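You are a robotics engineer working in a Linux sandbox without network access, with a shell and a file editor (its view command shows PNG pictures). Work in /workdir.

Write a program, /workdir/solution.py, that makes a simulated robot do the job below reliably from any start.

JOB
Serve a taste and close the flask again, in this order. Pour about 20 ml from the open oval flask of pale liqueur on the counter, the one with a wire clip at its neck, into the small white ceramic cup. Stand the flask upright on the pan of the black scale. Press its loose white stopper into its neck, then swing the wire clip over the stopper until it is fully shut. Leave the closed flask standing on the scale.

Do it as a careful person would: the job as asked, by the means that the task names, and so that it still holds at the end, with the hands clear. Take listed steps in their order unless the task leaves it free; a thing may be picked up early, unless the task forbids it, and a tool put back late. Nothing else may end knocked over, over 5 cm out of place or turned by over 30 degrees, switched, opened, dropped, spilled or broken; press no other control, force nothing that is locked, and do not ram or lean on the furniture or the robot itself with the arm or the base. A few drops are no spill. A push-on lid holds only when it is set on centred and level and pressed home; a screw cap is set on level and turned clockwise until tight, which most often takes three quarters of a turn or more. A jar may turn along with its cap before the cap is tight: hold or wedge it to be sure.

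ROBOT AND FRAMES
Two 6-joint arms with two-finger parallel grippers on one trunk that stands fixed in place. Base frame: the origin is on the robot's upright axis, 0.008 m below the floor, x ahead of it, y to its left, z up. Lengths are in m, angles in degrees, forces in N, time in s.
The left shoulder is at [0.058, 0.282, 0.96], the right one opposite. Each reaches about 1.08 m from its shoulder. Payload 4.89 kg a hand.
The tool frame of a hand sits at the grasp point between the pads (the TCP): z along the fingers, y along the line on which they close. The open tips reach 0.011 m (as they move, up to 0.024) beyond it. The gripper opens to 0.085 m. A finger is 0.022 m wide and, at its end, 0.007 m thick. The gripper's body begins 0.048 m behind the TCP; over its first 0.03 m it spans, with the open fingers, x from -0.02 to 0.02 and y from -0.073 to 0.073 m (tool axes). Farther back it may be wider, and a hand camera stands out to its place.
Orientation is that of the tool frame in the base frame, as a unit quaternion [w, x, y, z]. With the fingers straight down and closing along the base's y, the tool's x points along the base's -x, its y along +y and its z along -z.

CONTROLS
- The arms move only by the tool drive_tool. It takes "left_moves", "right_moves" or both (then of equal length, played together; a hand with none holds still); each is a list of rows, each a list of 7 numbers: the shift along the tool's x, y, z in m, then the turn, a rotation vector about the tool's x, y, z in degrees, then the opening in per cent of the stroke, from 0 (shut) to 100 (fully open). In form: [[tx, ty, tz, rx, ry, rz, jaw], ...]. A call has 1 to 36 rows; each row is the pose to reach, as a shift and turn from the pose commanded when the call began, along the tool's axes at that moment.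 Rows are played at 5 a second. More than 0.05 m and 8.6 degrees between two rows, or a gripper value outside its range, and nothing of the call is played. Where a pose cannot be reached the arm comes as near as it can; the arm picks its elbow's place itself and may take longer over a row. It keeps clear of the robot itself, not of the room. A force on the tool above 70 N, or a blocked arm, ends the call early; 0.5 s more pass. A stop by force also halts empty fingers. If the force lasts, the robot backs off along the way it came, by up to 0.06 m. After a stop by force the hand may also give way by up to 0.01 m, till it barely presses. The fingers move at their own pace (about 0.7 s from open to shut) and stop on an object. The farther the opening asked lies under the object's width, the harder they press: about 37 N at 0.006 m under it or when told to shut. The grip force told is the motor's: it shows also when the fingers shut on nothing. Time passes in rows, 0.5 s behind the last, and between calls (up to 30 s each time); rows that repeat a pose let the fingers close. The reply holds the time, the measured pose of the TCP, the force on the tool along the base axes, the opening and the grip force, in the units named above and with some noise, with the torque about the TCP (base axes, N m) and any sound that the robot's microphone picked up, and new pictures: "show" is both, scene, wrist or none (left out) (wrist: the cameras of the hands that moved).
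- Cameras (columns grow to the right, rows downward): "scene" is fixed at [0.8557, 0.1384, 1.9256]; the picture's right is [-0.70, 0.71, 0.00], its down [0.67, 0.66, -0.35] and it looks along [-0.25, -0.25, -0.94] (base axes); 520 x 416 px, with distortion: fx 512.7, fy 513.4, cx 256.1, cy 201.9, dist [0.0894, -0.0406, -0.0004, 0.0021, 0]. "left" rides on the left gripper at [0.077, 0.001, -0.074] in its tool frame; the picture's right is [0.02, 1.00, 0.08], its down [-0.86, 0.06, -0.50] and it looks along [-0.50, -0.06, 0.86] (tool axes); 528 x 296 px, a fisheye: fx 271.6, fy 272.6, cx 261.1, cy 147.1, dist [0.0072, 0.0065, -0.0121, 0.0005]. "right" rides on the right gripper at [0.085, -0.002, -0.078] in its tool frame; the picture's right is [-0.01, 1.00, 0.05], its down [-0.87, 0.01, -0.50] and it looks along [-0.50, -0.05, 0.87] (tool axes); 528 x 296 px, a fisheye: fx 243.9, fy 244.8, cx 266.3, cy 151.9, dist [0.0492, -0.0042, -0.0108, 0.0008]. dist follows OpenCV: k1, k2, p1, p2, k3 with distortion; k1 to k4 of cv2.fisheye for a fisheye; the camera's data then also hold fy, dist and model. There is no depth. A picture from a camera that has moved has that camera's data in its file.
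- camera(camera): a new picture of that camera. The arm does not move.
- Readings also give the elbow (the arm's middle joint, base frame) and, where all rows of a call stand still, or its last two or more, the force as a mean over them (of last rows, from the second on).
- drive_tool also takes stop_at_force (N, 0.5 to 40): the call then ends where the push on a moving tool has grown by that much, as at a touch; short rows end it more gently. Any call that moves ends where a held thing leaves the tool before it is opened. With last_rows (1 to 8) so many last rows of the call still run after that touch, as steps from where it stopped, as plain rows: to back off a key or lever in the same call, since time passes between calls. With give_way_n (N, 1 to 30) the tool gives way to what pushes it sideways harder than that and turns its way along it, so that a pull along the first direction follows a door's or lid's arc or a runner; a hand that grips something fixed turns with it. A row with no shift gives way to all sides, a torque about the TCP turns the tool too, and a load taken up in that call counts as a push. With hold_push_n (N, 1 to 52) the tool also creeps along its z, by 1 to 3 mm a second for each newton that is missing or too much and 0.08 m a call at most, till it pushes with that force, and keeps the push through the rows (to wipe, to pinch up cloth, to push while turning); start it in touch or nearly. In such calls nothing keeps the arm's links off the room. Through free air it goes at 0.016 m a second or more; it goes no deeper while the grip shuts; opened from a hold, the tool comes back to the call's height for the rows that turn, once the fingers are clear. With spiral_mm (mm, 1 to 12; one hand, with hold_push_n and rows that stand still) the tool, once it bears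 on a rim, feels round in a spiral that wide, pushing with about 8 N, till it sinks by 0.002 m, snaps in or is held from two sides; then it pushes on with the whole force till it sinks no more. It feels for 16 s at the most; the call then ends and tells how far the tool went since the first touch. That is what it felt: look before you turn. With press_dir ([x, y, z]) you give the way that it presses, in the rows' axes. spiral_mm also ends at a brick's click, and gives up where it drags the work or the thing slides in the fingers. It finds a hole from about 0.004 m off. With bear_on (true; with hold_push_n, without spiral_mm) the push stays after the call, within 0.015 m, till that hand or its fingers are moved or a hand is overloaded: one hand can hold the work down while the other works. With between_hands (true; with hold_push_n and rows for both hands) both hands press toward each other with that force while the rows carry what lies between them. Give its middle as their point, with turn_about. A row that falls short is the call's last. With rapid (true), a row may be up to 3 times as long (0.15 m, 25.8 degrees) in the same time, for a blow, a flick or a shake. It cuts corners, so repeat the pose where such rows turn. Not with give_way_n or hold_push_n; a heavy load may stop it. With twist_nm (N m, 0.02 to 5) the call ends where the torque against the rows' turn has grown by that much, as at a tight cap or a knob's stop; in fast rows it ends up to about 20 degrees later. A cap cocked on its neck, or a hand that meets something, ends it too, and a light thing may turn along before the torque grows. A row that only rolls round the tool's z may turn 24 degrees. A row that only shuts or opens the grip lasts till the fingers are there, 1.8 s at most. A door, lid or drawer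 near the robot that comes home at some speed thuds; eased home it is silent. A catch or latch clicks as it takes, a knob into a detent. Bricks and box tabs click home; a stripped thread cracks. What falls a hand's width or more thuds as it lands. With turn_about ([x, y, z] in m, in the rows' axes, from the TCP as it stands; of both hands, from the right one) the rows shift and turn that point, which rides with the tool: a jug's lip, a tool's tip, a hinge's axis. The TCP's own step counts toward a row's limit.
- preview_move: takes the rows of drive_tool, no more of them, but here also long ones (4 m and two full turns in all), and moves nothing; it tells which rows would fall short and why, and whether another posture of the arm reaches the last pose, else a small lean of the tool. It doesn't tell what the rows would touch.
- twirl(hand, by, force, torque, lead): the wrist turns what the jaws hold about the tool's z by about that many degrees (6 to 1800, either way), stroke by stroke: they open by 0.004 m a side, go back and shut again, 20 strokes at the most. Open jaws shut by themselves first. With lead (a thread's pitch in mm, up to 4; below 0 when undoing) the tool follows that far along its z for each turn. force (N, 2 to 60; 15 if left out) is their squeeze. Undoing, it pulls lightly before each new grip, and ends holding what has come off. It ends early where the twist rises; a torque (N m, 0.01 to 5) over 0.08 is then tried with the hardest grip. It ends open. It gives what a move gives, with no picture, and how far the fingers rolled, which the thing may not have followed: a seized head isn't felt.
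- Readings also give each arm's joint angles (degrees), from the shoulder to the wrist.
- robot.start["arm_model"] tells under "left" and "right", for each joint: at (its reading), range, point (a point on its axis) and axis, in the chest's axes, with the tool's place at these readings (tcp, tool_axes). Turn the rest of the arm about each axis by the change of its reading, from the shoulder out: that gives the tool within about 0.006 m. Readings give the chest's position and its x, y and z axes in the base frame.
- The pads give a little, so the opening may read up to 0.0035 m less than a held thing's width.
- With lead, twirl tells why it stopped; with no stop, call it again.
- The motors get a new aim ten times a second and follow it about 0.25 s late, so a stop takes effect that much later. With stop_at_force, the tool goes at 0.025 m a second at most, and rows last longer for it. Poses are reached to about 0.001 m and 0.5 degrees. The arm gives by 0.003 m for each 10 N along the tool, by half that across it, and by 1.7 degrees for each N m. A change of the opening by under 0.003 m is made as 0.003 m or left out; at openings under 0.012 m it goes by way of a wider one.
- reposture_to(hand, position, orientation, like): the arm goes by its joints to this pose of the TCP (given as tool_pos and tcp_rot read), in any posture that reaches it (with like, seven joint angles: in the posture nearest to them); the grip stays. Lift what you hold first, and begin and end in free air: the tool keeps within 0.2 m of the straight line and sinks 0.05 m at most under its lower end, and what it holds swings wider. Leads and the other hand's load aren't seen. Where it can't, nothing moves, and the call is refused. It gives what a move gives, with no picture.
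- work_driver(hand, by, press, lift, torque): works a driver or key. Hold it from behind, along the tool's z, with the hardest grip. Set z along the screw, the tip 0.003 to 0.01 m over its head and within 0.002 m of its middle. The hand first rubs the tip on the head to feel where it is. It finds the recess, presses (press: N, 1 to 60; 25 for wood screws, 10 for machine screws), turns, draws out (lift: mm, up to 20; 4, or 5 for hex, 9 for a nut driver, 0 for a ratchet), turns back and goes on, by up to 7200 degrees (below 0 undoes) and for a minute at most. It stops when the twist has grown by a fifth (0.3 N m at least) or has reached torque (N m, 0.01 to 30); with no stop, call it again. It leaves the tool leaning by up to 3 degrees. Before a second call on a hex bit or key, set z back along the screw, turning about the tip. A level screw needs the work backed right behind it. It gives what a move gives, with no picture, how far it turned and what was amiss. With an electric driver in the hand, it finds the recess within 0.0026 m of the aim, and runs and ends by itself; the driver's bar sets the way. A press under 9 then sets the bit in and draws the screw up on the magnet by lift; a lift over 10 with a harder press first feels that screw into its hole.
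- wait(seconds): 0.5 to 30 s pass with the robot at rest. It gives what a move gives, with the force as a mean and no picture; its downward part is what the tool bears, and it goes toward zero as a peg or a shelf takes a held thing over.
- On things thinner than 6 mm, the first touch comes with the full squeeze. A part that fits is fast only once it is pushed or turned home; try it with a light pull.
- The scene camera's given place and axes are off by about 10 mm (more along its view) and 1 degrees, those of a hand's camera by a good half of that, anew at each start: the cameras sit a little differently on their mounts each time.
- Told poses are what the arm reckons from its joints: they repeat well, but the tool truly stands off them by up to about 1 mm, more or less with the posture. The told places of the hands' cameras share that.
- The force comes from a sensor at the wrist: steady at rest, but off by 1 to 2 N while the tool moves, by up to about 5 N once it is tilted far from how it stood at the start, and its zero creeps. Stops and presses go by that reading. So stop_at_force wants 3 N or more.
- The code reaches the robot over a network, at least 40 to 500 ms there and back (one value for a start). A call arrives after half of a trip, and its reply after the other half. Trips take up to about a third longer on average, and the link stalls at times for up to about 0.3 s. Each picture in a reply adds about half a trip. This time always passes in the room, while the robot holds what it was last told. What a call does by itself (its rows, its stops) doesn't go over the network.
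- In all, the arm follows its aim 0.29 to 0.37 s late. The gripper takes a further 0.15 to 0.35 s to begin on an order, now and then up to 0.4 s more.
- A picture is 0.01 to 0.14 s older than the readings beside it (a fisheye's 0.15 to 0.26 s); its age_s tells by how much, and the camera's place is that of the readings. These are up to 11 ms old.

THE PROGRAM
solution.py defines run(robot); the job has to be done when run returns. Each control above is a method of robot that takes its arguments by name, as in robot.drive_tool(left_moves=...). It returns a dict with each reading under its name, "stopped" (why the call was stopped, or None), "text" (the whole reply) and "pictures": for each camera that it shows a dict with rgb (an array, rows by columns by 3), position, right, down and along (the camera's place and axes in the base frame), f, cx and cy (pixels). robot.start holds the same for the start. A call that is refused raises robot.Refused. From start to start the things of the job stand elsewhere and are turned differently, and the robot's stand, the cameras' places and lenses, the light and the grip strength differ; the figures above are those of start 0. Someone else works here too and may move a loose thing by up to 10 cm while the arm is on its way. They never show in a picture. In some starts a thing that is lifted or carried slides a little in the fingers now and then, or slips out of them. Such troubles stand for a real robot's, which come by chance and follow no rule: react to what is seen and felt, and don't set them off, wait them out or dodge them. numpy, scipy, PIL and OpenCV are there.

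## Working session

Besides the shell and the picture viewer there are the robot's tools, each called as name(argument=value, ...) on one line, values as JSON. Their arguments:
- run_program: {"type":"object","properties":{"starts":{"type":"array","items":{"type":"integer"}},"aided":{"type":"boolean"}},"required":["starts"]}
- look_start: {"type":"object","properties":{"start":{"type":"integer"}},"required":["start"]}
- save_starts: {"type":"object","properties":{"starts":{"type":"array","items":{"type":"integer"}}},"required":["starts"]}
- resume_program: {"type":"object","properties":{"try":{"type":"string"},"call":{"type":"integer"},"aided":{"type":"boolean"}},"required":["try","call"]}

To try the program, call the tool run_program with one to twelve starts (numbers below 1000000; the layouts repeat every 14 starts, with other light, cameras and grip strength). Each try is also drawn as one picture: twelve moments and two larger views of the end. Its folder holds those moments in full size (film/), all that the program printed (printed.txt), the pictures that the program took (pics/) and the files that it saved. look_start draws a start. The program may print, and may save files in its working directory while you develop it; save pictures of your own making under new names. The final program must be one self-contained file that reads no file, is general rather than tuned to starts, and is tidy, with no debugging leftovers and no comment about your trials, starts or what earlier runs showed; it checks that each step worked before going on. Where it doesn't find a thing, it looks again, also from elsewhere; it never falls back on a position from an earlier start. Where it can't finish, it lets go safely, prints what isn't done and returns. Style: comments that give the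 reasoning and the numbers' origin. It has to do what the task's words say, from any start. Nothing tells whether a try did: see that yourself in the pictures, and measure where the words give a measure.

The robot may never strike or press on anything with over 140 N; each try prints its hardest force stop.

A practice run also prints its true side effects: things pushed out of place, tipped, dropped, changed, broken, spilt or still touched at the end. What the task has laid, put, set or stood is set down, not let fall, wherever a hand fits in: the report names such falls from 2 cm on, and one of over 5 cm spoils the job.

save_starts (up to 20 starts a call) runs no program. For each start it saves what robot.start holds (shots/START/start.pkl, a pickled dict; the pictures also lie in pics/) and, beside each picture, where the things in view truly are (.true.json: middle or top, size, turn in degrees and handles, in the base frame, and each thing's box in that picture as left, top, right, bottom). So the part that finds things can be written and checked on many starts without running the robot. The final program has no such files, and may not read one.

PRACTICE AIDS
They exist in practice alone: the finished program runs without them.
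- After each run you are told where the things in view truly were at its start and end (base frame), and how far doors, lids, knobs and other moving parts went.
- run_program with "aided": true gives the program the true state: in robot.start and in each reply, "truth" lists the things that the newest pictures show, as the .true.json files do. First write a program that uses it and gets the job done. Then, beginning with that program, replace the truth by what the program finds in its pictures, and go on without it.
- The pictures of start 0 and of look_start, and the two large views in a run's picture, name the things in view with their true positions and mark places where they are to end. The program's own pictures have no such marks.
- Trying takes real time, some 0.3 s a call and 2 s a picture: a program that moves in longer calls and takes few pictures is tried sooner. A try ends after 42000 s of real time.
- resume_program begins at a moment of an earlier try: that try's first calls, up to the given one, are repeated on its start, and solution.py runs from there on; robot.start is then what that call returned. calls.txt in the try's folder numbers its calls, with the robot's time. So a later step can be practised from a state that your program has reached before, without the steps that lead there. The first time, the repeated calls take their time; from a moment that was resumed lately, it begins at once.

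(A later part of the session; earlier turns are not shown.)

```bash
cd /workdir && cat src/30_view.py src/40_things.py
```

```text
# ------------------------------------------------------------------------------------ pictures

# The part of the counter that either arm can reach, and a kitchen counter's usual height.
AREA_X, AREA_Y, USUAL_HEIGHT = (0.42, 1.14), (-0.7, 0.7), 0.85


def level_grid(height, step, xs=AREA_X, ys=AREA_Y):
    """Points of a level plane, rows along x and columns along y."""
    x, y = np.meshgrid(np.arange(*xs, step), np.arange(*ys, step), indexing="ij")
    return np.stack([x, y, np.full_like(x, height)], axis=-1).astype(np.float32)


def sample(image, pixels):
    """The image's values at any array of pixels, 0 outside."""
    flat = np.asarray(pixels, np.float32).reshape(-1, 2)
    rows = np.resize(flat, (len(flat) // 1024 + 1, 1024, 2))     # remap wants a 2-D table
    values = cv2.remap(image, rows, None, cv2.INTER_LINEAR).reshape(-1, *image.shape[2:])
    return values[:len(flat)].reshape(np.shape(pixels)[:-1] + image.shape[2:])


class Camera:
    """What is learnt of a camera: the error of its told pose, and how it shows the wood."""

    def __init__(self, doubt):
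        self.doubt = np.repeat(doubt, 3)         # how far its told place and axes may be off
        self.error = np.eye(4)
        self.wood_blue = self.wood_green = self.wood_shade = 0.0


class View:
    """A picture with its lens and its camera's pose (axes: right, down, along)."""

    def __init__(self, camera, picture, robot_spheres):
        self.camera = camera
        self.told = make_pose(picture["position"])
        self.told[:3, :3] = np.column_stack([picture[k] for k in ("right", "down", "along")])
        self.focal = np.array([picture["f"], picture.get("fy", picture["f"])])
        self.middle = np.array([picture["cx"], picture["cy"]])
        self.lens = np.append(picture.get("dist", []), np.zeros(5))[:5]
        self.fisheye = picture.get("model") == "fisheye"
        self.rgb = np.asarray(picture["rgb"], np.float32)
        # As logarithms, so that exposure and colour cast only add a constant. The 8 calms noise.
        self.shade = np.log(self.rgb.mean(axis=2) + 8)
        self.green, self.blue = (np.log((self.rgb[..., k] + 8) / (self.rgb[..., 0] + 8))
                                 for k in (1, 2))
        rays = self.own_rays(np.indices(self.shade.shape)[::-1].transpose(1, 2, 0))
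        self.clear = np.ones(self.shade.shape, np.float32)       # 0 where the robot is in the way
        for *centre, radius in placed(np.linalg.inv(self.pose), robot_spheres):
            distance = np.linalg.norm(centre)
            if distance > radius + 0.02:
                self.clear[rays @ centre > math.sqrt(distance ** 2 - (radius + 0.002) ** 2)] = 0

    @property
    def pose(self):
        return self.told @ self.camera.error

    @property
    def place(self):
        return self.pose[:3, 3]

    @property
    def pale(self):
        """0 on wood, about 0.5 on the liqueur, 1 on white and black, more on blue."""
        return (self.blue - self.camera.wood_blue) / 0.5

    @property
    def light(self):
        """0 on wood, above 0 on white, below -0.7 on black."""
        return self.shade - self.camera.wood_shade

    def radius_at(self, angle):
        """How far from the middle, in focal lengths, a ray at this angle to the axis shows."""
        if self.fisheye:
            return angle * np.polyval([*self.lens[3::-1], 1], np.minimum(angle, 1.4) ** 2)
        tangent = np.tan(np.minimum(angle, 1.4))
        return tangent * np.polyval([*self.lens[[4, 1, 0]], 1], np.minimum(tangent, 0.9) ** 2)

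    def skew(self, flat):
        """OpenCV's tangential distortion, which a fisheye lacks."""
        p = np.zeros(2) if self.fisheye else self.lens[[3, 2]]
        return 2 * flat * (flat @ p)[..., None] + p * (flat ** 2).sum(axis=-1, keepdims=True)

    def pixels(self, points):
        own = apply(np.linalg.inv(self.pose), points)
        off = np.hypot(own[..., 0], own[..., 1]) + 1e-9
        flat = own[..., :2] * (self.radius_at(np.arctan2(off, own[..., 2])) / off)[..., None]
        return (flat if self.fisheye else flat + self.skew(flat)) * self.focal + self.middle

    def own_rays(self, pixels):
        """Unit rays through pixels, along the camera's own axes."""
        flat = (pixels - self.middle) / self.focal
        flat = flat - self.skew(flat)
        table = np.linspace(0, 1.4, 400)
        angle = np.interp(np.linalg.norm(flat, axis=-1), self.radius_at(table), table)[..., None]
        return np.concatenate([unit(flat) * np.sin(angle), np.cos(angle)], axis=-1)

    def at(self, image, points):
        return sample(image, self.pixels(points))


def counter_marks(view, height):
    """Grain, seams and print on the counter, found in the picture as redrawn from straight
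    above, where they look alike from all cameras."""
    step = 0.0015
    pixels = view.pixels(level_grid(height, step))
    grain = sample(view.shade - cv2.GaussianBlur(view.shade, (0, 0), 8), pixels)
    clear = cv2.erode((sample(view.clear, pixels) > 0.99).astype(np.uint8), np.ones((11, 11)))
    marks, looks = cv2.SIFT_create(2500, enable_precise_upscale=True).detectAndCompute(
        (128 + 127 * np.tanh(6 * grain)).astype(np.uint8), clear)
    places = np.array([(AREA_X[0] + step * mark.pt[1], AREA_Y[0] + step * mark.pt[0], height)
                       for mark in marks]).reshape(-1, 3)
    # Cloth, scale and other blue or black things stand some mm above the counter.
    bare = view.at(cv2.dilate(view.pale, np.ones((7, 7))), places) < 1.15
    return SimpleNamespace(places=places, looks=looks, bare=bare,
                           rays=view.own_rays(view.pixels(places)))


def shared_marks(views, height, within):
    """For each mark seen in two views: their numbers, its two rays, and whether it lies bare."""
    marks = [counter_marks(view, height) for view in views]
    shared = []
    for (i, one), (j, two) in itertools.combinations(enumerate(marks), 2):
        if min(len(one.places), len(two.places)) < 2:
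            continue
        near = (cdist(one.places, two.places) < 0.08).astype(np.uint8)
        for found in cv2.BFMatcher().knnMatch(one.looks, two.looks, k=2, mask=near):
            if len(found) == 2 and found[0].distance < 0.75 * found[1].distance:
                a, b = found[0].queryIdx, found[0].trainIdx
                if math.dist(one.places[a], two.places[b]) < within:
                    shared.append(((i, j), (one.rays[a], two.rays[b]), one.bare[a] & two.bare[b]))
    if len(shared) < 100:
        raise Trouble("the counter is not seen well enough to measure from")
    return [np.array(column) for column in zip(*shared)]


def calibrate(views, cameras):
    """Learn the cameras' errors and colours from these views; return the counter's height.

    A told camera pose is up to 15 mm off, too much for a stopper. The arm's poses are good to
    1 mm, so the right corrections are those with which the rays to each mark meet, and those
    to bare marks meet in one level plane."""
    spots = level_grid(USUAL_HEIGHT, 0.02, (0.55, 1.0), (-0.5, 0.5))     # mostly bare wood
    for camera in cameras:
        colours = np.vstack([view.at(np.dstack([view.blue, view.green, view.shade]),
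                                     spots[view.at(view.clear, spots) == 1])
                             for view in views if view.camera is camera])
        camera.wood_blue, camera.wood_green, camera.wood_shade = np.median(colours, axis=0)

    def misses(unknowns, numbers, rays, bare, noise):
        for camera, error in zip(cameras, unknowns[1:].reshape(-1, 6)):
            camera.error = make_pose(*(error * camera.doubt).reshape(2, 3))
        poses = np.array([view.pose for view in views])[numbers]
        eyes, ways = poses[..., :3, 3], np.einsum("nkij,nkj->nki", poses[..., :3, :3], rays)
        ranges = (USUAL_HEIGHT + unknowns[0] / 100 - eyes[..., 2]) / ways[..., 2]
        hits = eyes + ranges[..., None] * ways
        miss = (hits[:, 0] - hits[:, 1]) / np.linalg.norm(ranges, axis=1, keepdims=True) / noise
        # Across the plane of both rays a miss counts at any height, the other way only if bare.
        across = unit(np.cross(eyes[:, 0] - eyes[:, 1], ways.sum(axis=1)))
        other = np.cross(across, unit(ways.sum(axis=1)))
        both = np.append((miss * across).sum(axis=1), (miss * other).sum(axis=1)[bare])
        return np.append(both / np.sqrt(1 + both ** 2), unknowns[1:])    # wrong pairs count 1

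    unknowns = np.zeros(1 + 6 * len(cameras))    # the height in cm, then errors as shares of doubt
    for within, noises in ((0.06, (0.03, 0.01, 0.003)), (0.012, (0.003, 0.0015))):   # in radians
        shared = shared_marks(views, USUAL_HEIGHT + unknowns[0] / 100, within)
        for noise in noises:
            unknowns = least_squares(misses, unknowns, args=(*shared, noise), max_nfev=12).x
    misses(unknowns, *shared, 1.0)
    return USUAL_HEIGHT + unknowns[0] / 100


# -------------------------------------------------------------------------------------- things

def ring(z, half_x, half_y=None):
    """A closed level ellipse round the upright axis."""
    t = np.linspace(0, 2 * np.pi, 33)
    return np.column_stack([half_x * np.cos(t), (half_y or half_x) * np.sin(t), 0 * t + z])


def slab(z, half_x, half_y, corner):
    """A level rectangle with round corners."""
    points = ring(z, corner)
    return points + np.where(points >= 0, 1, -1) * (half_x - corner, half_y - corner, 0)


class Shape:
    """Convex bodies, whose outlines are edges in any picture, thin lines that show besides, and
    spheres that cover it all. The origin is the middle of its foot. `angle` is how far the
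    flask's clip or the stopper is from upright."""

    def __init__(self, name, bodies, lines, spheres, angle=0):
        self.name, self.spheres, self.angle = name, np.array(spheres), angle
        parts = [np.vstack(body) for body in bodies] + lines
        self.points = np.vstack(parts)
        numbers = np.split(np.arange(len(self.points)), np.cumsum([len(p) for p in parts])[:-1])
        self.bodies, self.lines = numbers[:len(bodies)], numbers[len(bodies):]

    def strokes(self, points, view):
        """Spots 2 or 3 px apart on outlines and lines, each between two of the placed points.

        Gives their two numbers, the share of the way between them, and whether it's a line."""
        rays = points - view.place
        axes = np.linalg.svd(rays.mean(axis=0)[None])[2]
        flat = (rays @ axes[1:].T / (rays @ axes[0])[:, None]).astype(np.float32)
        hulls = [body[cv2.convexHull(flat[body], returnPoints=False)[:, 0]] for body in self.bodies]
        outlines = [(np.append(hull, hull[0]), False) for hull in hulls]
        spots = []
        for line, thin in outlines + [(line, True) for line in self.lines]:
            steps = np.linalg.norm(np.diff(view.pixels(points[line]), axis=0), axis=1)
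            way = np.append(0, np.cumsum(steps))
            at = np.interp(np.arange(0, way[-1], 2 if thin else 3), way, np.arange(len(line)))
            first = np.minimum(at.astype(int), len(line) - 2)
            spots.append((line[first], line[first + 1], at - first, np.full(len(at), thin)))
        return [np.concatenate(column) for column in zip(*spots)]


# Sizes as measured in close-ups; each thing's own size is fitted as a factor on them.
# The flask's x is its wide axis and the clip's hinge; the open clip stands out along -y.
FLASK_HEIGHT, LIP_RADIUS, FLASK_THICKNESS = 0.182, 0.0112, 0.0335
HINGE_HEIGHT, CLIP_REACH, CLIP_WIDTH = 0.156, 0.0405, 0.0334
CLIP_OPEN, CLIP_UP = 85, 15                      # from 15 degrees on, its bar is over the stopper
FLASK_BODY = [(0.008, 0.02, 0.012), (0.025, 0.0285, 0.0155), (0.045, 0.033, 0.016),   # z, half
              (0.065, 0.034, 0.016), (0.085, 0.0325, 0.0155), (0.105, 0.028, 0.0155),  # width, half
              (0.13, 0.014, 0.013)]                                                   # thickness
CUP_HEIGHT, CUP_RADIUS, CUP_WALL = 0.058, 0.025, 0.003
CUP_INSIDE = [(0.0043, 0.016), (0.012, 0.018), (0.03, 0.0205), (0.059, 0.0222)]       # z, radius
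STOPPER_HEIGHT, STOPPER_RADIUS, PLUG_LENGTH, HEAD_MIDDLE = 0.017, 0.012, 0.006, 0.012
STOPPER_BODY = [(0, 0.0075), (0.007, STOPPER_RADIUS), (STOPPER_HEIGHT, STOPPER_RADIUS)]  # z, radius
CLOSED_HEIGHT = FLASK_HEIGHT + STOPPER_HEIGHT - PLUG_LENGTH
SCALE_HEIGHT, SCALE_HALVES, PAN_SHIFT = 0.018, (0.109, 0.083), 0.0165


def clip_wire(angle):
    """The clip's four corners at this angle from upright (shut)."""
    bar = make_pose(rotation=angle * X)[:3, 2] * CLIP_REACH
    side = X * (CLIP_WIDTH / 2 - 0.0013)         # the wire is 2.6 mm thick
    return UP * HINGE_HEIGHT + np.array([side, side + bar, bar - side, -side])


def flask_shape(plugged, clip_angle=CLIP_OPEN):
    wire = clip_wire(clip_angle)
    bodies, lines = [[ring(*row) for row in FLASK_BODY]], [wire]
    spheres = [(side * (wide - thick), 0, z, thick + 0.002)
               for z, wide, thick in FLASK_BODY for side in (-1, 0, 1)]
    spheres += [(0, 0, z, LIP_RADIUS + 0.002) for z in (0.145, 0.16, 0.173)]
    spheres += [(*point, 0.008) for point in (*wire, *(wire[1:] + wire[:-1]) / 2)]
    if plugged:
        bodies.append([ring(z, STOPPER_RADIUS) for z in (FLASK_HEIGHT + 0.001, CLOSED_HEIGHT)])
        spheres.append((0, 0, FLASK_HEIGHT + 0.004, STOPPER_RADIUS + 0.002))
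    else:
        lines.append(ring(FLASK_HEIGHT - 0.001, LIP_RADIUS - 0.0015))
    return Shape("flask", bodies, lines, spheres, clip_angle)


def stopper_shape(tilt):
    """The stopper with its top tipped towards x, and its head's middle above the origin."""
    rings = np.array([apply(make_pose(rotation=Y * tilt), ring(z - HEAD_MIDDLE, radius))
                      for z, radius in STOPPER_BODY])
    middle = -rings[..., 2].min() * UP
    bodies = [rings[first:] + middle for first in range(3)]      # all of it, its head, its top
    return Shape("stopper", bodies, [], [(*middle, STOPPER_RADIUS + 0.002)], tilt)


FLASK = flask_shape(plugged=False)
CUP = Shape("cup", [[ring(z, radius + CUP_WALL) for z, radius in CUP_INSIDE]],
            [ring(CUP_HEIGHT, CUP_RADIUS - CUP_WALL / 2)],
            [(0, 0, 0.025, CUP_RADIUS)] + [(*point, 0.006) for point in ring(0.053, 0.02)[::2]])
# The stopper can rest on its plug, on the edges of plug and head, on its side and on its top.
STOPPER, *TIPPED_STOPPERS = (stopper_shape(tilt) for tilt in (0, 49, 90, 180))
SCALE = Shape("scale", [[slab(z, *SCALE_HALVES, 0.019) for z in (0.012, 0.016)]], [],
              [(x, y, 0, SCALE_HEIGHT + 0.004) for x in np.linspace(-0.095, 0.095, 10)
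               for y in np.linspace(-0.07, 0.07, 8)])


class Thing:
    """A shape at a pose. `support` (0 to 1) tells how clearly the pictures show it there."""

    def __init__(self, shape, pose, size=1.0, support=0.0):
        self.shape, self.pose, self.size, self.support = shape, pose, size, support

    @property
    def shows(self):
        """Where a thing is expected, less support will do than a search asks for."""
        return self.support > 0.6 * SIGNS[self.shape.name].least

    def spot(self, points):
        """Points of its shape in the base frame."""
        return apply(self.pose, np.asarray(points) * self.size)

    def spheres(self):
        return placed(self.pose, self.shape.spheres * self.size)

    def at(self, pose):
        return Thing(self.shape, pose, self.size)

    def changed(self, change):
        """Shifted and turned along its own axes (three numbers each), and grown by a share."""
        middle = make_pose(UP * self.shape.points[:, 2].mean())
        pose = self.pose @ middle @ make_pose(change[:3], change[3:6]) @ np.linalg.inv(middle)
        return Thing(self.shape, pose, self.size * (1 + change[6]))


PRIOR = 0.04
ACROSS = np.arange(-30, 30.1, 0.5)               # pixels across an expected edge or line


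def evidence(thing, view, changes):
    """How much each place across the thing's edges and lines looks like one (0 to 1), and by
    how many pixels each of the changes moves these."""
    points = thing.spot(thing.shape.points)
    a, b, share, thin = thing.shape.strokes(points, view)

    def pixels(moved, ahead=0.0):
        return view.pixels(moved[a] + (moved[b] - moved[a]) * (share[:, None] + ahead))

    middles = pixels(points)
    normals = unit(pixels(points, 0.01) - middles) @ [[0, 1], [-1, 0]]
    moves = [((pixels(thing.changed(change / 20).spot(thing.shape.points)) - middles)
              * normals).sum(axis=1) * 20 for change in changes]
    across = middles[:, None] + ACROSS[:, None] * normals[:, None]
    values = sample(np.dstack([view.shade, 1.5 * view.blue]), across)
    values = ndimage.gaussian_filter1d(values, 1.0, axis=1)
    step = np.roll(values, 2, axis=1) - np.roll(values, -2, axis=1)
    before, after = (values - np.roll(values, by, axis=1) for by in (5, -5))
    contrast = np.where(thin[:, None], np.maximum((before * after).sum(axis=2), 0),
                        (step ** 2).sum(axis=2))
    clear = ndimage.minimum_filter1d(sample(view.clear, across), 11, axis=1, mode="constant") > 0.99
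    seen = clear[:, len(ACROSS) // 2]
    # Wood grain has a contrast of about 0.04, the liqueur against wood one of 0.2.
    return (clear * contrast / (contrast + 0.18 ** 2))[seen], np.transpose(moves)[seen]


def fit(thing, views, spans, rounds=(1, 0.4, 0.2)):
    """The thing, changed by up to about `spans` so that it lies best on the pictures' edges."""
    chance = np.random.default_rng(0)
    changes = np.diag(spans)[np.nonzero(spans)]
    so_far = np.zeros(len(changes))
    for reach in rounds:
        tables, moves = zip(*(evidence(thing, view, changes) for view in views))
        # A far view has few spots, but may be the only one to tell the distance from a near one.
        weights = np.concatenate([np.full(len(each), (len(each) + 20) ** -0.5) for each in tables])
        if len(weights) < 8:
            return thing.at(thing.pose)
        table, moves = np.vstack(tables).astype(np.float32), np.vstack(moves)
        table -= ndimage.uniform_filter1d(table, 33, axis=1)     # so that a busy ground counts 0
        # Try many changes at once, and go on trying round the best ones.
        tries = chance.uniform(-reach, reach, (1200, len(changes)))
        for _ in range(7):
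            columns = 2 * (tries @ moves.T - ACROSS[0])
            rows = np.broadcast_to(np.arange(len(table)), columns.shape)
            scores = sample(table, np.stack([columns, rows], axis=-1)) @ weights / weights.sum()
            # A change has its price, so that what the pictures can't tell stays as it was.
            order = np.argsort(PRIOR * ((so_far + tries) ** 2).sum(axis=1) - scores)
            best = tries[order[:20]]
            spread = chance.normal(0, 0.25, (200, len(best))) @ (best - best.mean(axis=0))
            tries = np.vstack([best, best[:5].repeat(40, axis=0) + spread])
        so_far += best[:5].mean(axis=0)
        thing = thing.changed(best[:5].mean(axis=0) @ changes)
        thing.support = float(scores[order[0]])
    return thing


def agreed(views, image_of, points, share):
    """What the views show at these places, as the value that this share of them stays under.

    It is 0 where fewer than three views see a place."""
    values = np.sort([np.where(view.at(view.clear, points) > 0.99, view.at(image_of(view), points),
                               np.nan) for view in views], axis=0)
    count = np.isfinite(values).sum(axis=0)
    chosen = np.take_along_axis(values, (share * count).astype(int)[None], axis=0)[0]
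    return np.where(count >= 3, chosen, 0).astype(np.float32)


# What gives a thing away in the level plane at some height, where all views agree on it: a disc
# that stands out from a ring round it. The flask is pale at its shoulder, the cup dark within a
# white rim, the stopper white and the scale black. Then the turns to try and the least support.
Sign = namedtuple("Sign", "shape height disc ring image_of share yaws least")
SIGNS = {
    "flask": Sign(FLASK, 0.115, 0.014, (0.028, 0.04), lambda v: v.pale.clip(0, 0.7), 0.15,
                  range(0, 360, 30), 0.22),
    "cup": Sign(CUP, CUP_HEIGHT, 0.018, (0.021, 0.026), lambda v: -v.light.clip(-0.5, 0.3), 0.5,
                [0], 0.22),
    "stopper": Sign(STOPPER, STOPPER_HEIGHT, 0.01, (0.016, 0.025),
                    lambda v: v.pale.clip(0, 1) + v.light.clip(-1, 0.4), 0.4, [0], 0.36),
    "scale": Sign(SCALE, SCALE_HEIGHT, 0.08, (0.13, 0.16), lambda v: -v.light.clip(-1, -0.4), 0.5,
                  range(0, 180, 12), 0.34)}


def search(shape, views, counter):
    """The thing of this shape, wherever it stands at that height, or None."""
    sign, step = SIGNS[shape.name], 0.0025
    grid = level_grid(counter + sign.height, step)
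    reach = math.ceil(sign.ring[1] / step)
    radius = np.hypot(*np.mgrid[-reach:reach + 1, -reach:reach + 1]) * step
    disc, band = radius < sign.disc, (radius > sign.ring[0]) & (radius < sign.ring[1])
    score = cv2.filter2D(agreed(views, sign.image_of, grid, sign.share), -1,
                         disc / disc.sum() - band / band.sum())
    peaks = np.flatnonzero((score == ndimage.maximum_filter(score, reach)) & (score > score.max() / 2))
    slack, swing = 0.006 + sign.disc / 5, 0.6 * max(np.diff(sign.yaws), default=0)
    found = [fit(Thing(shape, make_pose((*grid.reshape(-1, 3)[peak, :2], counter), UP * yaw)), views,
                 (slack, slack, 0, 0, 0, swing, 0), rounds=(1,))
             for peak in sorted(peaks, key=lambda k: -score.flat[k])[:5] for yaw in sign.yaws]
    found = [fit(thing, views, (slack, slack, 0, 0, 0, swing, 0.04))
             for thing in sorted(found, key=lambda thing: -thing.support)[:3]]
    found = [thing for thing in found if thing.support > sign.least and abs(thing.size - 1) < 0.12]
    return max(found, key=lambda thing: thing.support, default=None)


def other_things(views, counter, known):
    """Spheres where something else stands on the counter.

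    No view sees wood through such a place. That also holds just above a flat cloth or card, so
    two views have to see it against something other than those."""
    def no_wood(points):                         # white, yellow and black are 0.15 to 0.3 greener
        return agreed(views, lambda view: view.green - view.camera.wood_green, points, 0.15) > 0.08

    step = 0.01
    solid = flat = ndimage.binary_dilation(no_wood(level_grid(counter, step)), np.ones((3, 3)))
    tops = np.zeros(flat.shape)
    for height in np.arange(0.02, 0.25, 0.02):
        grid, unexplained = level_grid(counter + height, step), 0
        solid = ndimage.binary_dilation(solid) & no_wood(grid)
        for view in views:
            behind = grid + (grid - view.place) * height / (view.place[2] - counter - height)
            on_flat = sample(np.float32(flat), (behind - grid[0, 0])[..., 1::-1] / step)
            unexplained += (1 - on_flat) * view.at(view.clear, grid)
        tops[solid & (unexplained >= 2)] = height
    tops *= ndimage.binary_opening(tops > 0.03, np.ones((2, 2)))         # specks are chance
    # Nearer to the robot than all known things lies the floor, whose colour misleads.
    known = np.vstack([thing.spheres() for thing in known])[:, :2]
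    columns = [(place, top) for place, top in zip(level_grid(counter, step).reshape(-1, 3), tops.flat)
               if top and place[0] > min(known[:, 0]) and cdist([place[:2]], known).min() > 0.03]
    # Thin tips such as a bottle's neck may not show, hence 3 cm more. One sphere in 2 cm is enough.
    places = [place + UP * height for place, top in columns
              for height in np.arange(top + 0.03, 0.02, -0.02)]
    places = np.unique(np.round(np.reshape(places, (-1, 3)) / 0.02), axis=0) * 0.02
    return np.insert(places, 3, 0.015, axis=1)


def lie_of(stopper, views):
    """The stopper in the rest and turn that fit these close views best."""
    lies = [Thing(shape, make_pose(stopper.pose[:3, 3], UP * yaw))
            for shape in (STOPPER, *TIPPED_STOPPERS)
            for yaw in range(0, 360, 30 if shape.angle % 180 else 360)]
    return max((fit(lie, views, (0.008, 0.008, 0, 0, 0, 30, 0)) for lie in lies),
               key=lambda lie: lie.support)


def pan_of(scale, views):
    """The pose of the pan's middle. The pan lies towards the end that has no display."""
    ends = [np.mean(agreed(views, lambda v: v.light, scale.spot(
        ring(SCALE_HEIGHT, 0.008, 0.02) + X * end * 0.085), 0.5)) for end in (-1, 1)]
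    return scale.pose @ make_pose(scale.size * np.array(
        [PAN_SHIFT if ends[0] > ends[1] else -PAN_SHIFT, 0, SCALE_HEIGHT]))


def wall_in_sight(cup, levels, eye, spheres):
    """Rings of points on the cup's inner wall, and which of them the rim and the spheres leave
    in sight from the eye."""
    points = cup.spot([ring(z, np.interp(z, *zip(*CUP_INSIDE))) for z in levels])
    rim, ways = cup.spot(UP * CUP_HEIGHT), unit(eye - points)
    crossing = points + ways * ((rim - points)[..., 2:] / ways[..., 2:])
    in_sight = np.linalg.norm(crossing - rim, axis=-1) < (CUP_RADIUS - 2 * CUP_WALL) * cup.size
    return points, in_sight & unblocked(eye, points, spheres)


def millilitres(cup, view, spheres):
    """How much the cup holds, from where the pool meets the far wall, or None if that's hidden.

    The pool is darker than the wall, and shows from 3 ml on. A millimetre of level is 1.2 ml."""
    step, band = 0.00025, 8                      # the wall is compared 2 mm over and under a level
    levels = np.arange(CUP_INSIDE[0][0], CUP_HEIGHT - 0.012, step)
    points, in_sight = wall_in_sight(cup, levels, view.place, spheres)
    in_sight &= view.at(view.clear, points) > 0.99
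    colour = view.at(view.rgb[..., 0] + view.rgb[..., 2], points)
    hidden = ~(in_sight[2 * band:] & in_sight[:-2 * band])
    enough = (~hidden).sum(axis=1) >= 4
    if enough.mean() < 0.4:
        return None
    over, under = np.ma.array(colour[2 * band:], mask=hidden), colour[:-2 * band]
    # Medians round the wall, since the stream and its splashes hide parts of it.
    fall = np.ma.median(over - under, axis=1).filled(0) * enough
    edge = np.argmax(ndimage.gaussian_filter1d(fall, 3))
    radii = np.interp(levels[:edge + band], *zip(*CUP_INSIDE))
    volume = float((np.pi * radii ** 2).sum() * step * cup.size ** 3 * 1e6)
    # Across a pool's edge the light falls by 0.24 or more, on an empty wall by 0.12 at most.
    return volume if volume > 3 and fall[edge] > 0.18 * np.ma.median(over[edge]) else 0.0
```

```bash
cd /workdir && cat src/50_room.py src/60_plan.py
```

```text
# ------------------------------------------------------------------------ looking and travelling

# Poses (x, y, z, yaw, pitch) of the right hand for the first look round; the left mirrors them.
# They stay 0.1 m above the flask, and turn the hand widely, which the calibration needs.
SURVEY = [(0.58, -0.22, 1.17, 200, 108), (0.8, -0.27, 1.17, 250, 110), (0.64, 0.0, 1.17, 165, 100),
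          (0.76, -0.1, 1.15, 90, 50), (0.62, -0.22, 1.15, 50, 35)]
ASIDE = (0.42, -0.38, 1.22, 180, 90)
AMPLE = 0.03                                     # a margin beyond which more is no better
Lookout = namedtuple("Lookout", "pose flipped eye margin")


class Room:
    """What is known of the counter and the things on it, and how a hand gets about there."""

    def __init__(self, robot):
        self.robot, readings = robot, {**robot.start, "sounds so far": ""}
        self.left, self.right = self.arms = [Arm(robot, s, readings) for s in ("left", "right")]
        self.cameras = {"left": Camera((0.006, 0.6)), "right": Camera((0.006, 0.6)),
                        "scene": Camera((0.011, 1.0))}
        self.mounts = {}                         # each hand's camera in its tool frame
        self.counter = USUAL_HEIGHT
        self.things = {}                         # by name; what a hand carries is not among them
        self.missing = set()                     # names of those that have to be found anew
        self.pan_on_scale = np.eye(4)
        self.clutter = NOTHING
        self.ground = set()                      # places that are known to be on the counter

    def other(self, arm):
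        return self.right if arm is self.left else self.left

    @property
    def pan(self):
        return self.things["scale"].pose @ self.pan_on_scale

    def look(self, arm=None, behind=None):
        """A new picture from this hand's camera, or from the scene camera. What shows the arms
        is left out of it, except for an arm that is known to be `behind` what matters."""
        name = arm.side if arm else "scene"
        picture = self.robot.camera(camera=name)["pictures"][name]
        bare = np.vstack([each.spheres(load=NOTHING) for each in self.arms if each is not behind])
        return View(self.cameras[name], picture, bare)

    def looks(self, *arms):
        """Pictures from these hands' cameras and the scene's."""
        return [self.look(arm) for arm in (*arms, None)]

    def obstacles(self, *without):
        return np.vstack([thing.spheres() for name, thing in self.things.items()
                          if name not in without] + [NOTHING])

    def margins(self, arm, poses, flipped, obstacles, gap=None, load=None):
        """The room that each tool pose leaves, up to the first that is out of reach.

        5 degrees at a joint count as 1 cm."""
        for pose in poses:
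            joints = arm.solve(pose, flipped)
            if arm.leeway(joints) <= 0:
                yield -1.0
                return
            spheres = arm.spheres(joints, gap, load)
            own = spheres[:len(spheres) - len(arm.load if load is None else load)]
            barred = np.abs(arm.barred - joints).max(axis=1).min(initial=90) < 15
            # What is known only roughly bars a place of work, but not a way.
            yield min(AMPLE, 0.002 * arm.leeway(joints), gap_between(spheres, obstacles),
                      (own[:, 2] - own[:, 3]).min() - self.counter,
                      max(0.001, 0.005 + gap_between(spheres, self.clutter) - barred))

    def margin(self, *how):
        return min(self.margins(*how))

    def ways(self, arm, ends, flipped, obstacles, load):
        """Free ways between two tool poses, each as a merit and its rows: direct, over the top,
        and by way of home. A load goes calmly; the flask, with its many spheres, stays upright."""
        pace = CALM if len(load) else BRISK
        links = [straight] if len(load) > 1 else [straight, arm.swing]
        routes = [ends]
        for via, height in itertools.product(([], [arm.home]), (0.12, 0.18, 0.24, 0.31)):
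            first, last = (shifted(end, UP * max(0, self.counter + height - end[2, 3]))
                           for end in ends)
            routes.append([ends[0], first, *via, last, ends[1]])
        for route, link in itertools.product(routes, links):
            rows = [pose for a, b in zip(route, route[1:]) for pose in link(a, b, pace)]
            margins = np.array(list(self.margins(arm, rows, flipped, obstacles, None, load)))
            # It may begin a little too near something. A row with half the room counts four times.
            if margins.min() > np.clip(margins[0] - 0.001, -0.015, 0):
                yield -((AMPLE / margins.clip(0.001)) ** 2).sum(), rows

    def travel(self, arm, goal, flipped=None):
        """Move a hand through free air; its wrist changes posture only at home."""
        if flipped not in (None, arm.flipped):
            self.travel(arm, arm.home)
            arm.reposture(arm.home, flipped)
        if np.all(np.less(apart(arm.pose, goal), (0.003, 2))):
            return
        obstacles = np.vstack([self.obstacles(), self.other(arm).spheres()])
        rows = best_of(self.ways(arm, [arm.pose, goal], arm.flipped, obstacles, arm.load))
        if rows is None:
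            raise Trouble(f"the {arm.side} hand finds no free way")
        arm.follow(rows + [goal])
        if apart(arm.pose, goal)[0] > 0.006:
            arm.barred = np.vstack([arm.barred, arm.solve(goal, arm.flipped)])
            raise Trouble(f"the {arm.side} hand fell short of its aim")

    def withdraw(self, arm):
        """Take a hand home from wherever a trouble left it, first backing it out along its
        fingers and then rising, since things near it may not be where they were."""
        for step in (-0.08 * arm.pose[:3, 2], 0.1 * UP, 0.1 * UP):
            goal = shifted(arm.pose, step)
            others = np.vstack([self.obstacles(), self.other(arm).spheres()])
            if arm.pose[2, 3] < self.counter + 0.27 and self.margin(arm, [goal], arm.flipped, others) > 0:
                arm.move(goal)
        self.travel(arm, arm.home)

    def lookouts(self, arm, target, distance, elevations, obstacles, postures):
        """Free poses from which this hand's camera looks straight at the target."""
        for flipped, elevation, yaw, roll in itertools.product(
                postures, elevations, range(0, 360, 20), range(0, 360, 45)):
            eye = backed(tool_pose(target, yaw, elevation), distance)
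            pose = eye @ make_pose(rotation=UP * roll) @ np.linalg.inv(self.mounts[arm.side])
            margin = self.margin(arm, [pose], flipped, obstacles)
            if margin > 0.012 and pose[0, 3] > AREA_X[0]:
                yield Lookout(pose, flipped, eye[:3, 3], margin)

    def look_round(self, arm, target, count, closely=False):
        """Pictures of the target from sides that differ as much as this hand can manage.

        Unless it looks closely, the hand stays higher than the flask, wherever that may be."""
        distances, elevations, lowest = (((0.2, 0.26), (32, 48), 0.06) if closely
                                         else ((0.34, 0.44), (45, 65), 0.26))
        obstacles = np.vstack([self.obstacles(), self.other(arm).spheres()])
        choice = [lookout for distance in distances for lookout in self.lookouts(
            arm, target, distance, elevations, obstacles, [arm.flipped])
            if lookout.pose[2, 3] > self.counter + lowest and lookout.margin > 0.02]
        views = [self.look()]
        while choice and len(views) <= count:
            eyes = [unit(view.place - target) for view in views]
            merits = [cdist([unit(each.eye - target)], eyes).min() - 2 * math.dist(each.eye, target)
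                      + unblocked(each.eye, target + 0.02 * unit(each.eye - target), obstacles)
                      - apart(arm.pose, each.pose)[1] / 400 for each in choice]
            with suppress(Trouble):              # any other lookout will do as well
                self.travel(arm, choice.pop(int(np.argmax(merits))).pose)
                views.append(self.look(arm))
        self.travel(arm, arm.home)
        return views

    def survey(self):
        """Look at the counter from ten hand poses and the scene camera, and find everything."""
        def visit(arm, x, y, z, yaw, pitch):
            arm.move(tool_pose((x, y * arm.sign, z), yaw * arm.sign, pitch), BRISK)

        for arm in self.arms:
            visit(arm, *ASIDE)
        views = [self.look()]
        for arm in self.arms:
            for numbers in SURVEY:
                visit(arm, *numbers)
                views.append(self.look(arm))
            self.mounts[arm.side] = np.linalg.inv(arm.pose) @ views[-1].told
            arm.move(arm.home, BRISK)
        self.counter = calibrate(views, list(self.cameras.values()))
        self.mounts = {side: told @ self.cameras[side].error for side, told in self.mounts.items()}
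        self.missing = {name for name in SIGNS if not self.find(name, views)}
        self.find_missing(self.arms)
        self.clutter = other_things(views, self.counter, self.things.values())
        # Between and just behind the places where things stand there surely is counter.
        pairs = itertools.combinations([thing.pose[:2, 3] for thing in self.things.values()], 2)
        self.ground = {(*np.round((a + (b - a) * share + (behind, 0)) / 0.02) * 0.02, self.counter)
                       for a, b in pairs for share in (0, 0.33, 0.67, 1) for behind in (0.01, 0.08)}

    def find(self, name, views):
        """Search these pictures for a thing, on the counter and on the pan, and note it."""
        known = self.things.get(name, Thing(SIGNS[name].shape, np.eye(4)))
        heights = (0,) if name == "scale" else (0, SCALE_HEIGHT)
        shape = known.shape if name == "flask" else SIGNS[name].shape
        found = [search(shape, views, self.counter + height) for height in heights]
        thing = best_of((thing.support, thing) for thing in found if thing)
        if not thing:
            return False
        if name == "scale":
            self.pan_on_scale = np.linalg.inv(thing.pose) @ pan_of(thing, views)
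        # With its clip up, the flask looks alike from both sides: take the lesser turn.
        if name == "flask" and shape.angle < CLIP_UP and apart(known.pose, thing.pose)[1] > 90:
            thing.pose = thing.pose @ make_pose(rotation=UP * 180)
        self.things[name] = thing
        return True

    def find_missing(self, arms):
        """Look for each missing thing from several sides, with one hand after the other."""
        for name in sorted(self.missing):
            near = self.things[name].pose[:2, 3] if name in self.things else (np.mean(AREA_X), 0)
            views = []
            for height, arm in itertools.product((0.05, 0.12), arms):
                views += self.look_round(arm, np.array([*near, self.counter + height]), 4)
                if self.find(name, views):
                    self.missing.remove(name)
                    break
            else:
                raise Trouble(f"the {name} is not to be found")

    def miss(self, name):
        self.missing.add(name)
        raise Trouble(f"the {name} is not where it was")

    def confirm(self, name, views):
        """See in these pictures that nobody has moved a thing, and note its place more closely."""
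        known, turns = self.things[name], len(SIGNS[name].yaws) > 1
        seen = fit(known, views, (0.008, 0.008, 0, 0, 0, 6 * turns, 0))
        if not seen.shows or apart(known.pose, seen.pose)[0] > 0.008:
            self.miss(name)
        self.things[name] = seen


# ------------------------------------------------------------------------------------ planning

# The flask is gripped across its thin side where it is widest. Steeper than 20 degrees, the
# hand's camera would meet the neck.
GRIP_HEIGHT, GRIP_PITCHES, GRIP_OPENING = 0.078, (18, 10, 2), 0.07
LIFT = 0.05
NECK_GRIP = (-0.004, 0, 0.189)                   # steep fingers then end just above the open clip
FIRST_TILT, LAST_TILT = 56, 112                  # even a brimful flask pours nothing at the first
STEEP = 60                                       # what the right hand's pitch can be all over the pan
STOPPER_OPENING = 0.044
FLATTEST, STEEPEST = 30, 110                     # pitches at which hand and camera clear the counter
BODY_HOLD, LIP_HOLD = 0.1, 0.17                  # heights at which the left hand holds the flask
HOLD_OPENING = 0.06
FORK_GAP = 0.0273                                # clears the stopper, but not the clip's wires

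Grip = namedtuple("Grip", "arm flipped flask width")         # the flask's pose is in the tool frame
Pour = namedtuple("Pour", "yaw lean")            # which way the flask tips, and how the hand slopes


def holding(grip, flask_pose):
    """The tool pose that brings the gripped flask to this pose."""
    return flask_pose @ np.linalg.inv(grip.flask.pose)


def approach(tool, share):
    """A pose on the slanting way to a grip. From its far end (1) the camera sees all the flask."""
    return shifted(backed(tool, 0.11 * share), UP * 0.045 * share)


def lifted(grip, flask_pose):
    return shifted(holding(grip, flask_pose), UP * LIFT)


def flask_grips(room, flask, by_neck=False):
    """All ways to grip the flask. By its neck it can't pour, but can be reached from any side."""
    width = flask.size * (2 * LIP_RADIUS if by_neck else FLASK_THICKNESS)
    if by_neck:
        steep = tool_pose(np.multiply(NECK_GRIP, flask.size), 0, STEEP)
        holds = [make_pose(rotation=UP * way) @ steep for way in range(0, 360, 90)]
    else:
        holds = [tool_pose(UP * GRIP_HEIGHT * flask.size, way, pitch)
                 for way in (0, 180) for pitch in GRIP_PITCHES]
    return [Grip(arm, flipped, flask.at(np.linalg.inv(hold)), width)
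            for arm, hold, flipped in itertools.product(room.arms, holds, (True, False))]


def grip_margin(room, grip, flask_pose):
    """The room for taking or leaving the flask at this pose; 0 where it is too little."""
    arm, obstacles = grip.arm, room.obstacles("flask")
    way = [approach(holding(grip, flask_pose), share) for share in np.linspace(0, 1, 5)]
    margin = room.margin(arm, way, grip.flipped, obstacles, GRIP_OPENING, NOTHING)
    if margin > 0.005:
        margin = min(margin, room.margin(arm, [lifted(grip, flask_pose)], grip.flipped, obstacles,
                                         grip.width, grip.flask.spheres()))
    return margin if margin > 0.005 else 0.0


def can_carry(room, grip, start, goal):
    """Both poses may be in reach, and yet a joint's limit lie between them."""
    return any(room.ways(grip.arm, [start, goal], grip.flipped, room.obstacles("flask"),
                         grip.flask.spheres()))


def pour_pose(room, grip, pour, tilt):
    """The tool pose with the flask's lip over the cup, as low as flask and hand allow.

    The flask tips away from its clip, which so stays on top, and by `lean` away from the hand,
    which so stays clear of the counter."""
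    cup, flask = room.things["cup"], grip.flask
    way = heading(90 - math.copysign(pour.lean, flask.pose[2, 0]))
    pose = make_pose(rotation=UP * (pour.yaw - yaw_of(way))) @ make_pose(
        rotation=np.cross(UP, way) * tilt)
    lip = apply(pose, (UP * FLASK_HEIGHT + way * LIP_RADIUS) * flask.size)
    rim = cup.spot(UP * CUP_HEIGHT)
    # Single drops fly on along the neck: the lower and the nearer the lip, the more the cup catches.
    tool = holding(grip, shifted(pose, rim - heading(pour.yaw) * 0.012 - lip))
    spheres = placed(tool, np.vstack([flask.spheres(), hand_spheres(FLASK_THICKNESS)]))
    beside = np.linalg.norm(spheres[:, :2] - rim[:2], axis=1) - spheres[:, 3] - CUP_RADIUS
    floor = np.interp(beside, (-0.004, 0.02), (rim[2] + 0.001, room.counter + 0.012))
    spare = 0.001 * max(0, 76 - tilt)            # higher while it is far from pouring
    return shifted(tool, UP * ((floor + spheres[:, 3] - spheres[:, 2]).max() + spare))


def pour_start(room, grip, pour):
    """The tool pose with the flask upright, from which it is tipped about the grip."""
    pose = pour_pose(room, grip, pour, 0)
    pose[:3, 3] = pour_pose(room, grip, pour, FIRST_TILT)[:3, 3] + UP * LIFT
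    return pose


def plan_pour(room, grip, start):
    """The roomiest way to pour at which the other hand sees the level, with its lookout.

    Like the other plans for a grip that sets out from `start`, it comes after its merit, which
    is 0 where there is none."""
    ways = []
    for lean, yaw in itertools.product((25, 12), range(0, 360, 10)):
        pour = Pour(yaw, lean)
        if grip.arm.leeway(grip.arm.solve(pour_pose(room, grip, pour, 90), grip.flipped)) <= 0:
            continue
        poses = [pour_pose(room, grip, pour, tilt) for tilt in np.linspace(FIRST_TILT, 104, 4)]
        poses += straight(poses[0], pour_start(room, grip, pour), (0.1, 30))
        margins = list(room.margins(grip.arm, poses, grip.flipped, room.obstacles("flask", "cup"),
                                    grip.width, grip.flask.spheres()))
        if min(margins) > 0.003:
            ways.append((min(margins) + np.mean(margins) / 2 + lean / 1e4, pour, poses))
    best = (0.0, None)
    for merit, pour, poses in sorted(ways, key=lambda way: -way[0]):
        if merit > best[0] and can_carry(room, grip, start, pour_start(room, grip, pour)):
            sight, lookout = plan_watch(room, grip, pour, poses)
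            if merit * sight > best[0]:
                best = (merit * sight, (pour, lookout))
    return best


def plan_watch(room, grip, pour, poses):
    """The other hand's best lookout on the cup's far wall, and how good it is (0 to 1)."""
    cup, watcher = room.things["cup"], room.other(grip.arm)
    pourer = [grip.arm.spheres(grip.arm.solve(pose, grip.flipped), FLASK_THICKNESS,
                               grip.flask.spheres()) for pose in poses]
    obstacles = np.vstack([room.obstacles("flask"), *pourer])
    target = cup.spot(UP * CUP_HEIGHT) - heading(pour.yaw) * 0.03        # the neck is to show too
    best = (0.0, 0.0, None)
    # From under 60 degrees the rim hides the level; from over 75 the wall shrinks to nothing.
    for distance in (0.19, 0.24, 0.32, 0.42):
        for lookout in room.lookouts(watcher, target, distance, (52, 60, 68), obstacles, (False, True)):
            steep = math.degrees(math.asin(unit(lookout.eye - cup.spot(UP * 0.024))[2]))
            if not 60 < steep < 72:
                continue
            _, in_sight = wall_in_sight(cup, (0.012, 0.024), lookout.eye, np.vstack(pourer[1:4]))
            sight = min(1, in_sight.sum(axis=1).min() / 9) * min(1, lookout.margin / 0.02)
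            merit = (sight + in_sight.mean() / 2 - distance - 0.05 * (lookout.flipped != watcher.flipped)
                     - apart(watcher.home, lookout.pose)[1] / 2000)
            if sight > 0.5 and merit > best[0]:
                best = (merit, sight, lookout)
        if best[1] == 1:
            break
    return best[1:]


class Closing:
    """The hands' poses for closing the standing flask.

    The left hand comes level along the clip's hinge; the right one comes steeply across it."""

    def __init__(self, room, flask):
        self.flask = flask
        wide = flask.pose[:3, 0]
        self.hinge = yaw_of(wide * np.sign(wide @ (flask.pose[:3, 3] - room.left.shoulder)))
        self.yaw = self.hinge + 90
        self.shutting = heading(yaw_of(wide) + 90)           # the way the clip's bar ends its swing
        self.pushed = self.shutting @ heading(self.yaw) > 0  # or is it pulled from the far side?

    def hold(self, height):
        # With the finger tips, 12 mm short of the TCP: that leaves more room for the right hand.
        return backed(tool_pose(self.flask.spot(UP * height), self.hinge, 0), 0.012)

    def overlook(self):
        """Short of the mouth, where the camera sees it, the clip and the fingers from above."""
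        place = self.flask.spot(UP * FLASK_HEIGHT) + UP * 0.068 - heading(self.yaw) * 0.04
        return tool_pose(place, self.yaw, STEEP)

    def seat(self, stopper_in_hand):
        """The tool pose with the stopper's plug just at the mouth."""
        mouth = make_pose(self.flask.spot(UP * FLASK_HEIGHT), UP * self.yaw)
        return mouth @ np.linalg.inv(stopper_in_hand)

    def pinch(self, angle):
        """The pads on the clip's corners. They grip the last 9 mm of its side wires."""
        wire = clip_wire(angle)
        middle = wire.mean(axis=0) + (wire[1] - wire[0]) * (0.5 - 0.0045 / CLIP_REACH)
        return backed(tool_pose(self.flask.spot(middle), self.yaw, STEEP), 0.014)

    def fork(self, beyond):
        """The fingers behind the clip's corners, this far past the neck's axis."""
        pose = tool_pose(self.flask.spot(UP * CLOSED_HEIGHT) + self.shutting * beyond, self.yaw, 65)
        # They push with the front edge of their tips, or pull with their backs 4 mm above those.
        return pose @ make_pose((-0.011, 0, -0.022) if self.pushed else (0.011, 0, -0.02))

    def margin(self, room):
        """The least room that the two arms have for all this."""
        obstacles = room.obstacles("flask", "stopper")
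        holds = [backed(self.hold(height), back)
                 for height in (BODY_HOLD, LIP_HOLD) for back in (0, 0.04, 0.08)]
        works = [self.pinch(CLIP_OPEN), self.fork(-0.02), self.fork(0.03),
                 shifted(self.fork(0), UP * 0.04)]
        return min(room.margin(room.left, holds, True, obstacles, 0.06, NOTHING),
                   room.margin(room.right, works, False, obstacles, 0.04, NOTHING))


def plan_stand(room, grip, start):
    """A pose on the pan that this grip reaches and where the flask can be closed.

    It is as near the pan's middle as the left arm's reach allows; 4 cm off, the foot is still
    1 cm inside the pan's edge."""
    middle = room.pan[:3, 3]
    outward = yaw_of(middle - room.left.shoulder)
    poses = []
    for off, turn, way in itertools.product(np.arange(5) * 0.01, range(-20, 41, 5), (0, 180)):
        pose = make_pose(middle - heading(outward) * off, UP * (outward + turn + way))
        margin = min(grip_margin(room, grip, pose), 0.014)
        if margin:
            margin = min(margin, Closing(room, grip.flask.at(pose)).margin(room))
        if margin > 0.002:
            poses.append((margin * (1 - 9 * off - abs(turn) / 400), pose))
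    for merit, pose in sorted(poses, key=lambda pair: -pair[0]):
        if can_carry(room, grip, start, lifted(grip, pose)):
            return merit, pose
    return 0.0, None


def plan_rest(purpose, room, grip, start):
    """A pose on the counter where this grip can leave the flask for one that suits the purpose."""
    poses = []
    for place, yaw in itertools.product(room.ground, range(0, 360, 20)):
        pose = make_pose(place, UP * yaw)
        beside = gap_between(grip.flask.at(pose).spheres(), room.obstacles("flask"))
        margin = beside > 0.03 and min(beside / 2, grip_margin(room, grip, pose))
        if margin:
            poses.append((margin * (1 - abs(place[1])), pose))
    choices = []
    for then in flask_grips(room, grip.flask):
        merits = [margin * grip_margin(room, then, pose) for margin, pose in poses]
        if any(merits):
            pose = poses[np.argmax(merits)][1]
            reaches_pan = plan_stand(room, then, lifted(then, pose))[0] > 0
            choices.append((max(merits) * (1 + 99 * reaches_pan), pose, then))
    for merit, pose, then in sorted(choices, key=lambda choice: -choice[0]):
        if (can_carry(room, grip, start, lifted(grip, pose))
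                and purpose(room, then, lifted(then, pose))[0]):
            return merit, pose
    return 0.0, None


def choose_grip(room, purpose):
    """The best grip on the standing flask: one that suits the purpose and then reaches the pan,
    else one that just suits it, else one that can move the flask to a handier place."""
    flask, rest = room.things["flask"], functools.partial(plan_rest, purpose)
    wishes = [(False, {purpose, plan_stand}), (False, {purpose}), (False, {rest})]
    if flask.shape is FLASK:                     # a plugged one would hang by its stopper
        wishes.append((True, {rest}))
    for by_neck, planners in wishes:
        rated = []
        for grip in flask_grips(room, flask, by_neck):
            merit = grip_margin(room, grip, flask.pose)
            for planner in planners:
                merit = merit and merit * planner(room, grip, lifted(grip, flask.pose))[0]
            if merit:
                rated.append((merit, grip))
        if rated:
            return best_of(rated)
    raise Trouble("the flask can't be gripped as needed")


def stopper_grasps(shape):
    """Tool poses in the frame of a stopper that rests like this, each after its merit."""
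    if shape is STOPPER:
        # The pads' lowest corners end just above the counter, so that they still hold the head
        # when it has slid by a centimetre. The flatter hand reaches farther.
        tool = make_pose((FINGER_WIDTH / 2, 0, -TIP))
        return [(merit, tool_pose((-0.002, 0, 0.0025), 0, pitch) @ tool)
                for merit, pitch in ((0.02, STEEP), (0.0, 45))]
    # With the very tips, which then clear the counter at any pitch. To right it, fingers that
    # point the way it is tipped have to get flatter, those from the other side steeper.
    return [(min(turn, shape.angle) / 1e3, backed(tool_pose(shape.spheres[0, :3], yaw, pitch), TIP - 0.001))
            for pitch in range(FLATTEST, STEEPEST + 1, 10)
            for yaw, turn in ((0, pitch - FLATTEST), (180, STEEPEST - pitch))]


def stopper_margin(room, pose, *beneath):
    """The right hand's room on its way to this pose by the stopper; 0 where it is too little."""
    way = [backed(pose, back) for back in (0, 0.02, 0.04, 0.07)]
    margins = list(room.margins(room.right, way, False, room.obstacles("stopper", *beneath),
                                STOPPER_OPENING, NOTHING))
    # The spheres round the finger tips are 2 mm too large.
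    return 0.004 + min(margins) + np.mean(margins) if min(margins) > -0.002 else 0.0


def plan_stopper(room):
    """The best grasp on the stopper, as a tool pose in its frame."""
    arm, stopper, choices = room.right, room.things["stopper"], []
    beneath = ["scale"] if stopper.pose[2, 3] > room.counter + SCALE_HEIGHT / 2 else []
    later = arm.solve(Closing(room, room.things["flask"]).overlook(), False)
    yaws = [0] if stopper.shape.angle % 180 else range(0, 360, 10)
    for (merit, grasp), yaw in itertools.product(stopper_grasps(stopper.shape), yaws):
        grasp = make_pose(rotation=UP * yaw) @ grasp
        margin = stopper_margin(room, stopper.pose @ grasp, *beneath)
        if margin:                               # better with little roll on the way to the flask
            roll = 0 if later is None else abs(arm.solve(stopper.pose @ grasp, False) - later)[5]
            choices.append((merit + margin - roll / 8e3, grasp))
    if not choices:
        raise Trouble("the right hand has no room at the stopper")
    return best_of(choices)


def plan_laying(room, stopper):
    """A roomy place for the stopper in the hand, and the tool pose that sets it down there as
    upright as can be. From within 30 degrees it falls into its next rest by itself."""
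    axis, choices = stopper.pose[:3, 2], []
    pitch = max(range(FLATTEST, STEEPEST + 1), key=lambda pitch: tool_pose(UP, 0, pitch)[2, :3] @ axis)
    for place, yaw in itertools.product(room.ground, range(0, 360, 30)):
        poses = [tool_pose(place + UP * HEAD_MIDDLE, yaw, each) @ make_pose(-stopper.spheres()[0, :3])
                 for each in (pitch, FLATTEST, STEEPEST)]                # it has to be taken again
        margins = [stopper_margin(room, shifted(pose, UP * 0.01)) for pose in poses]
        if margins[0]:
            beside = gap_between(placed(poses[0], stopper.spheres()), room.obstacles())
            choices.append((sum(margins) + min(beside, 0.07), (place, poses[0])))
    if not choices:
        raise Trouble("there is no room to set the stopper down")
    return best_of(choices)
```

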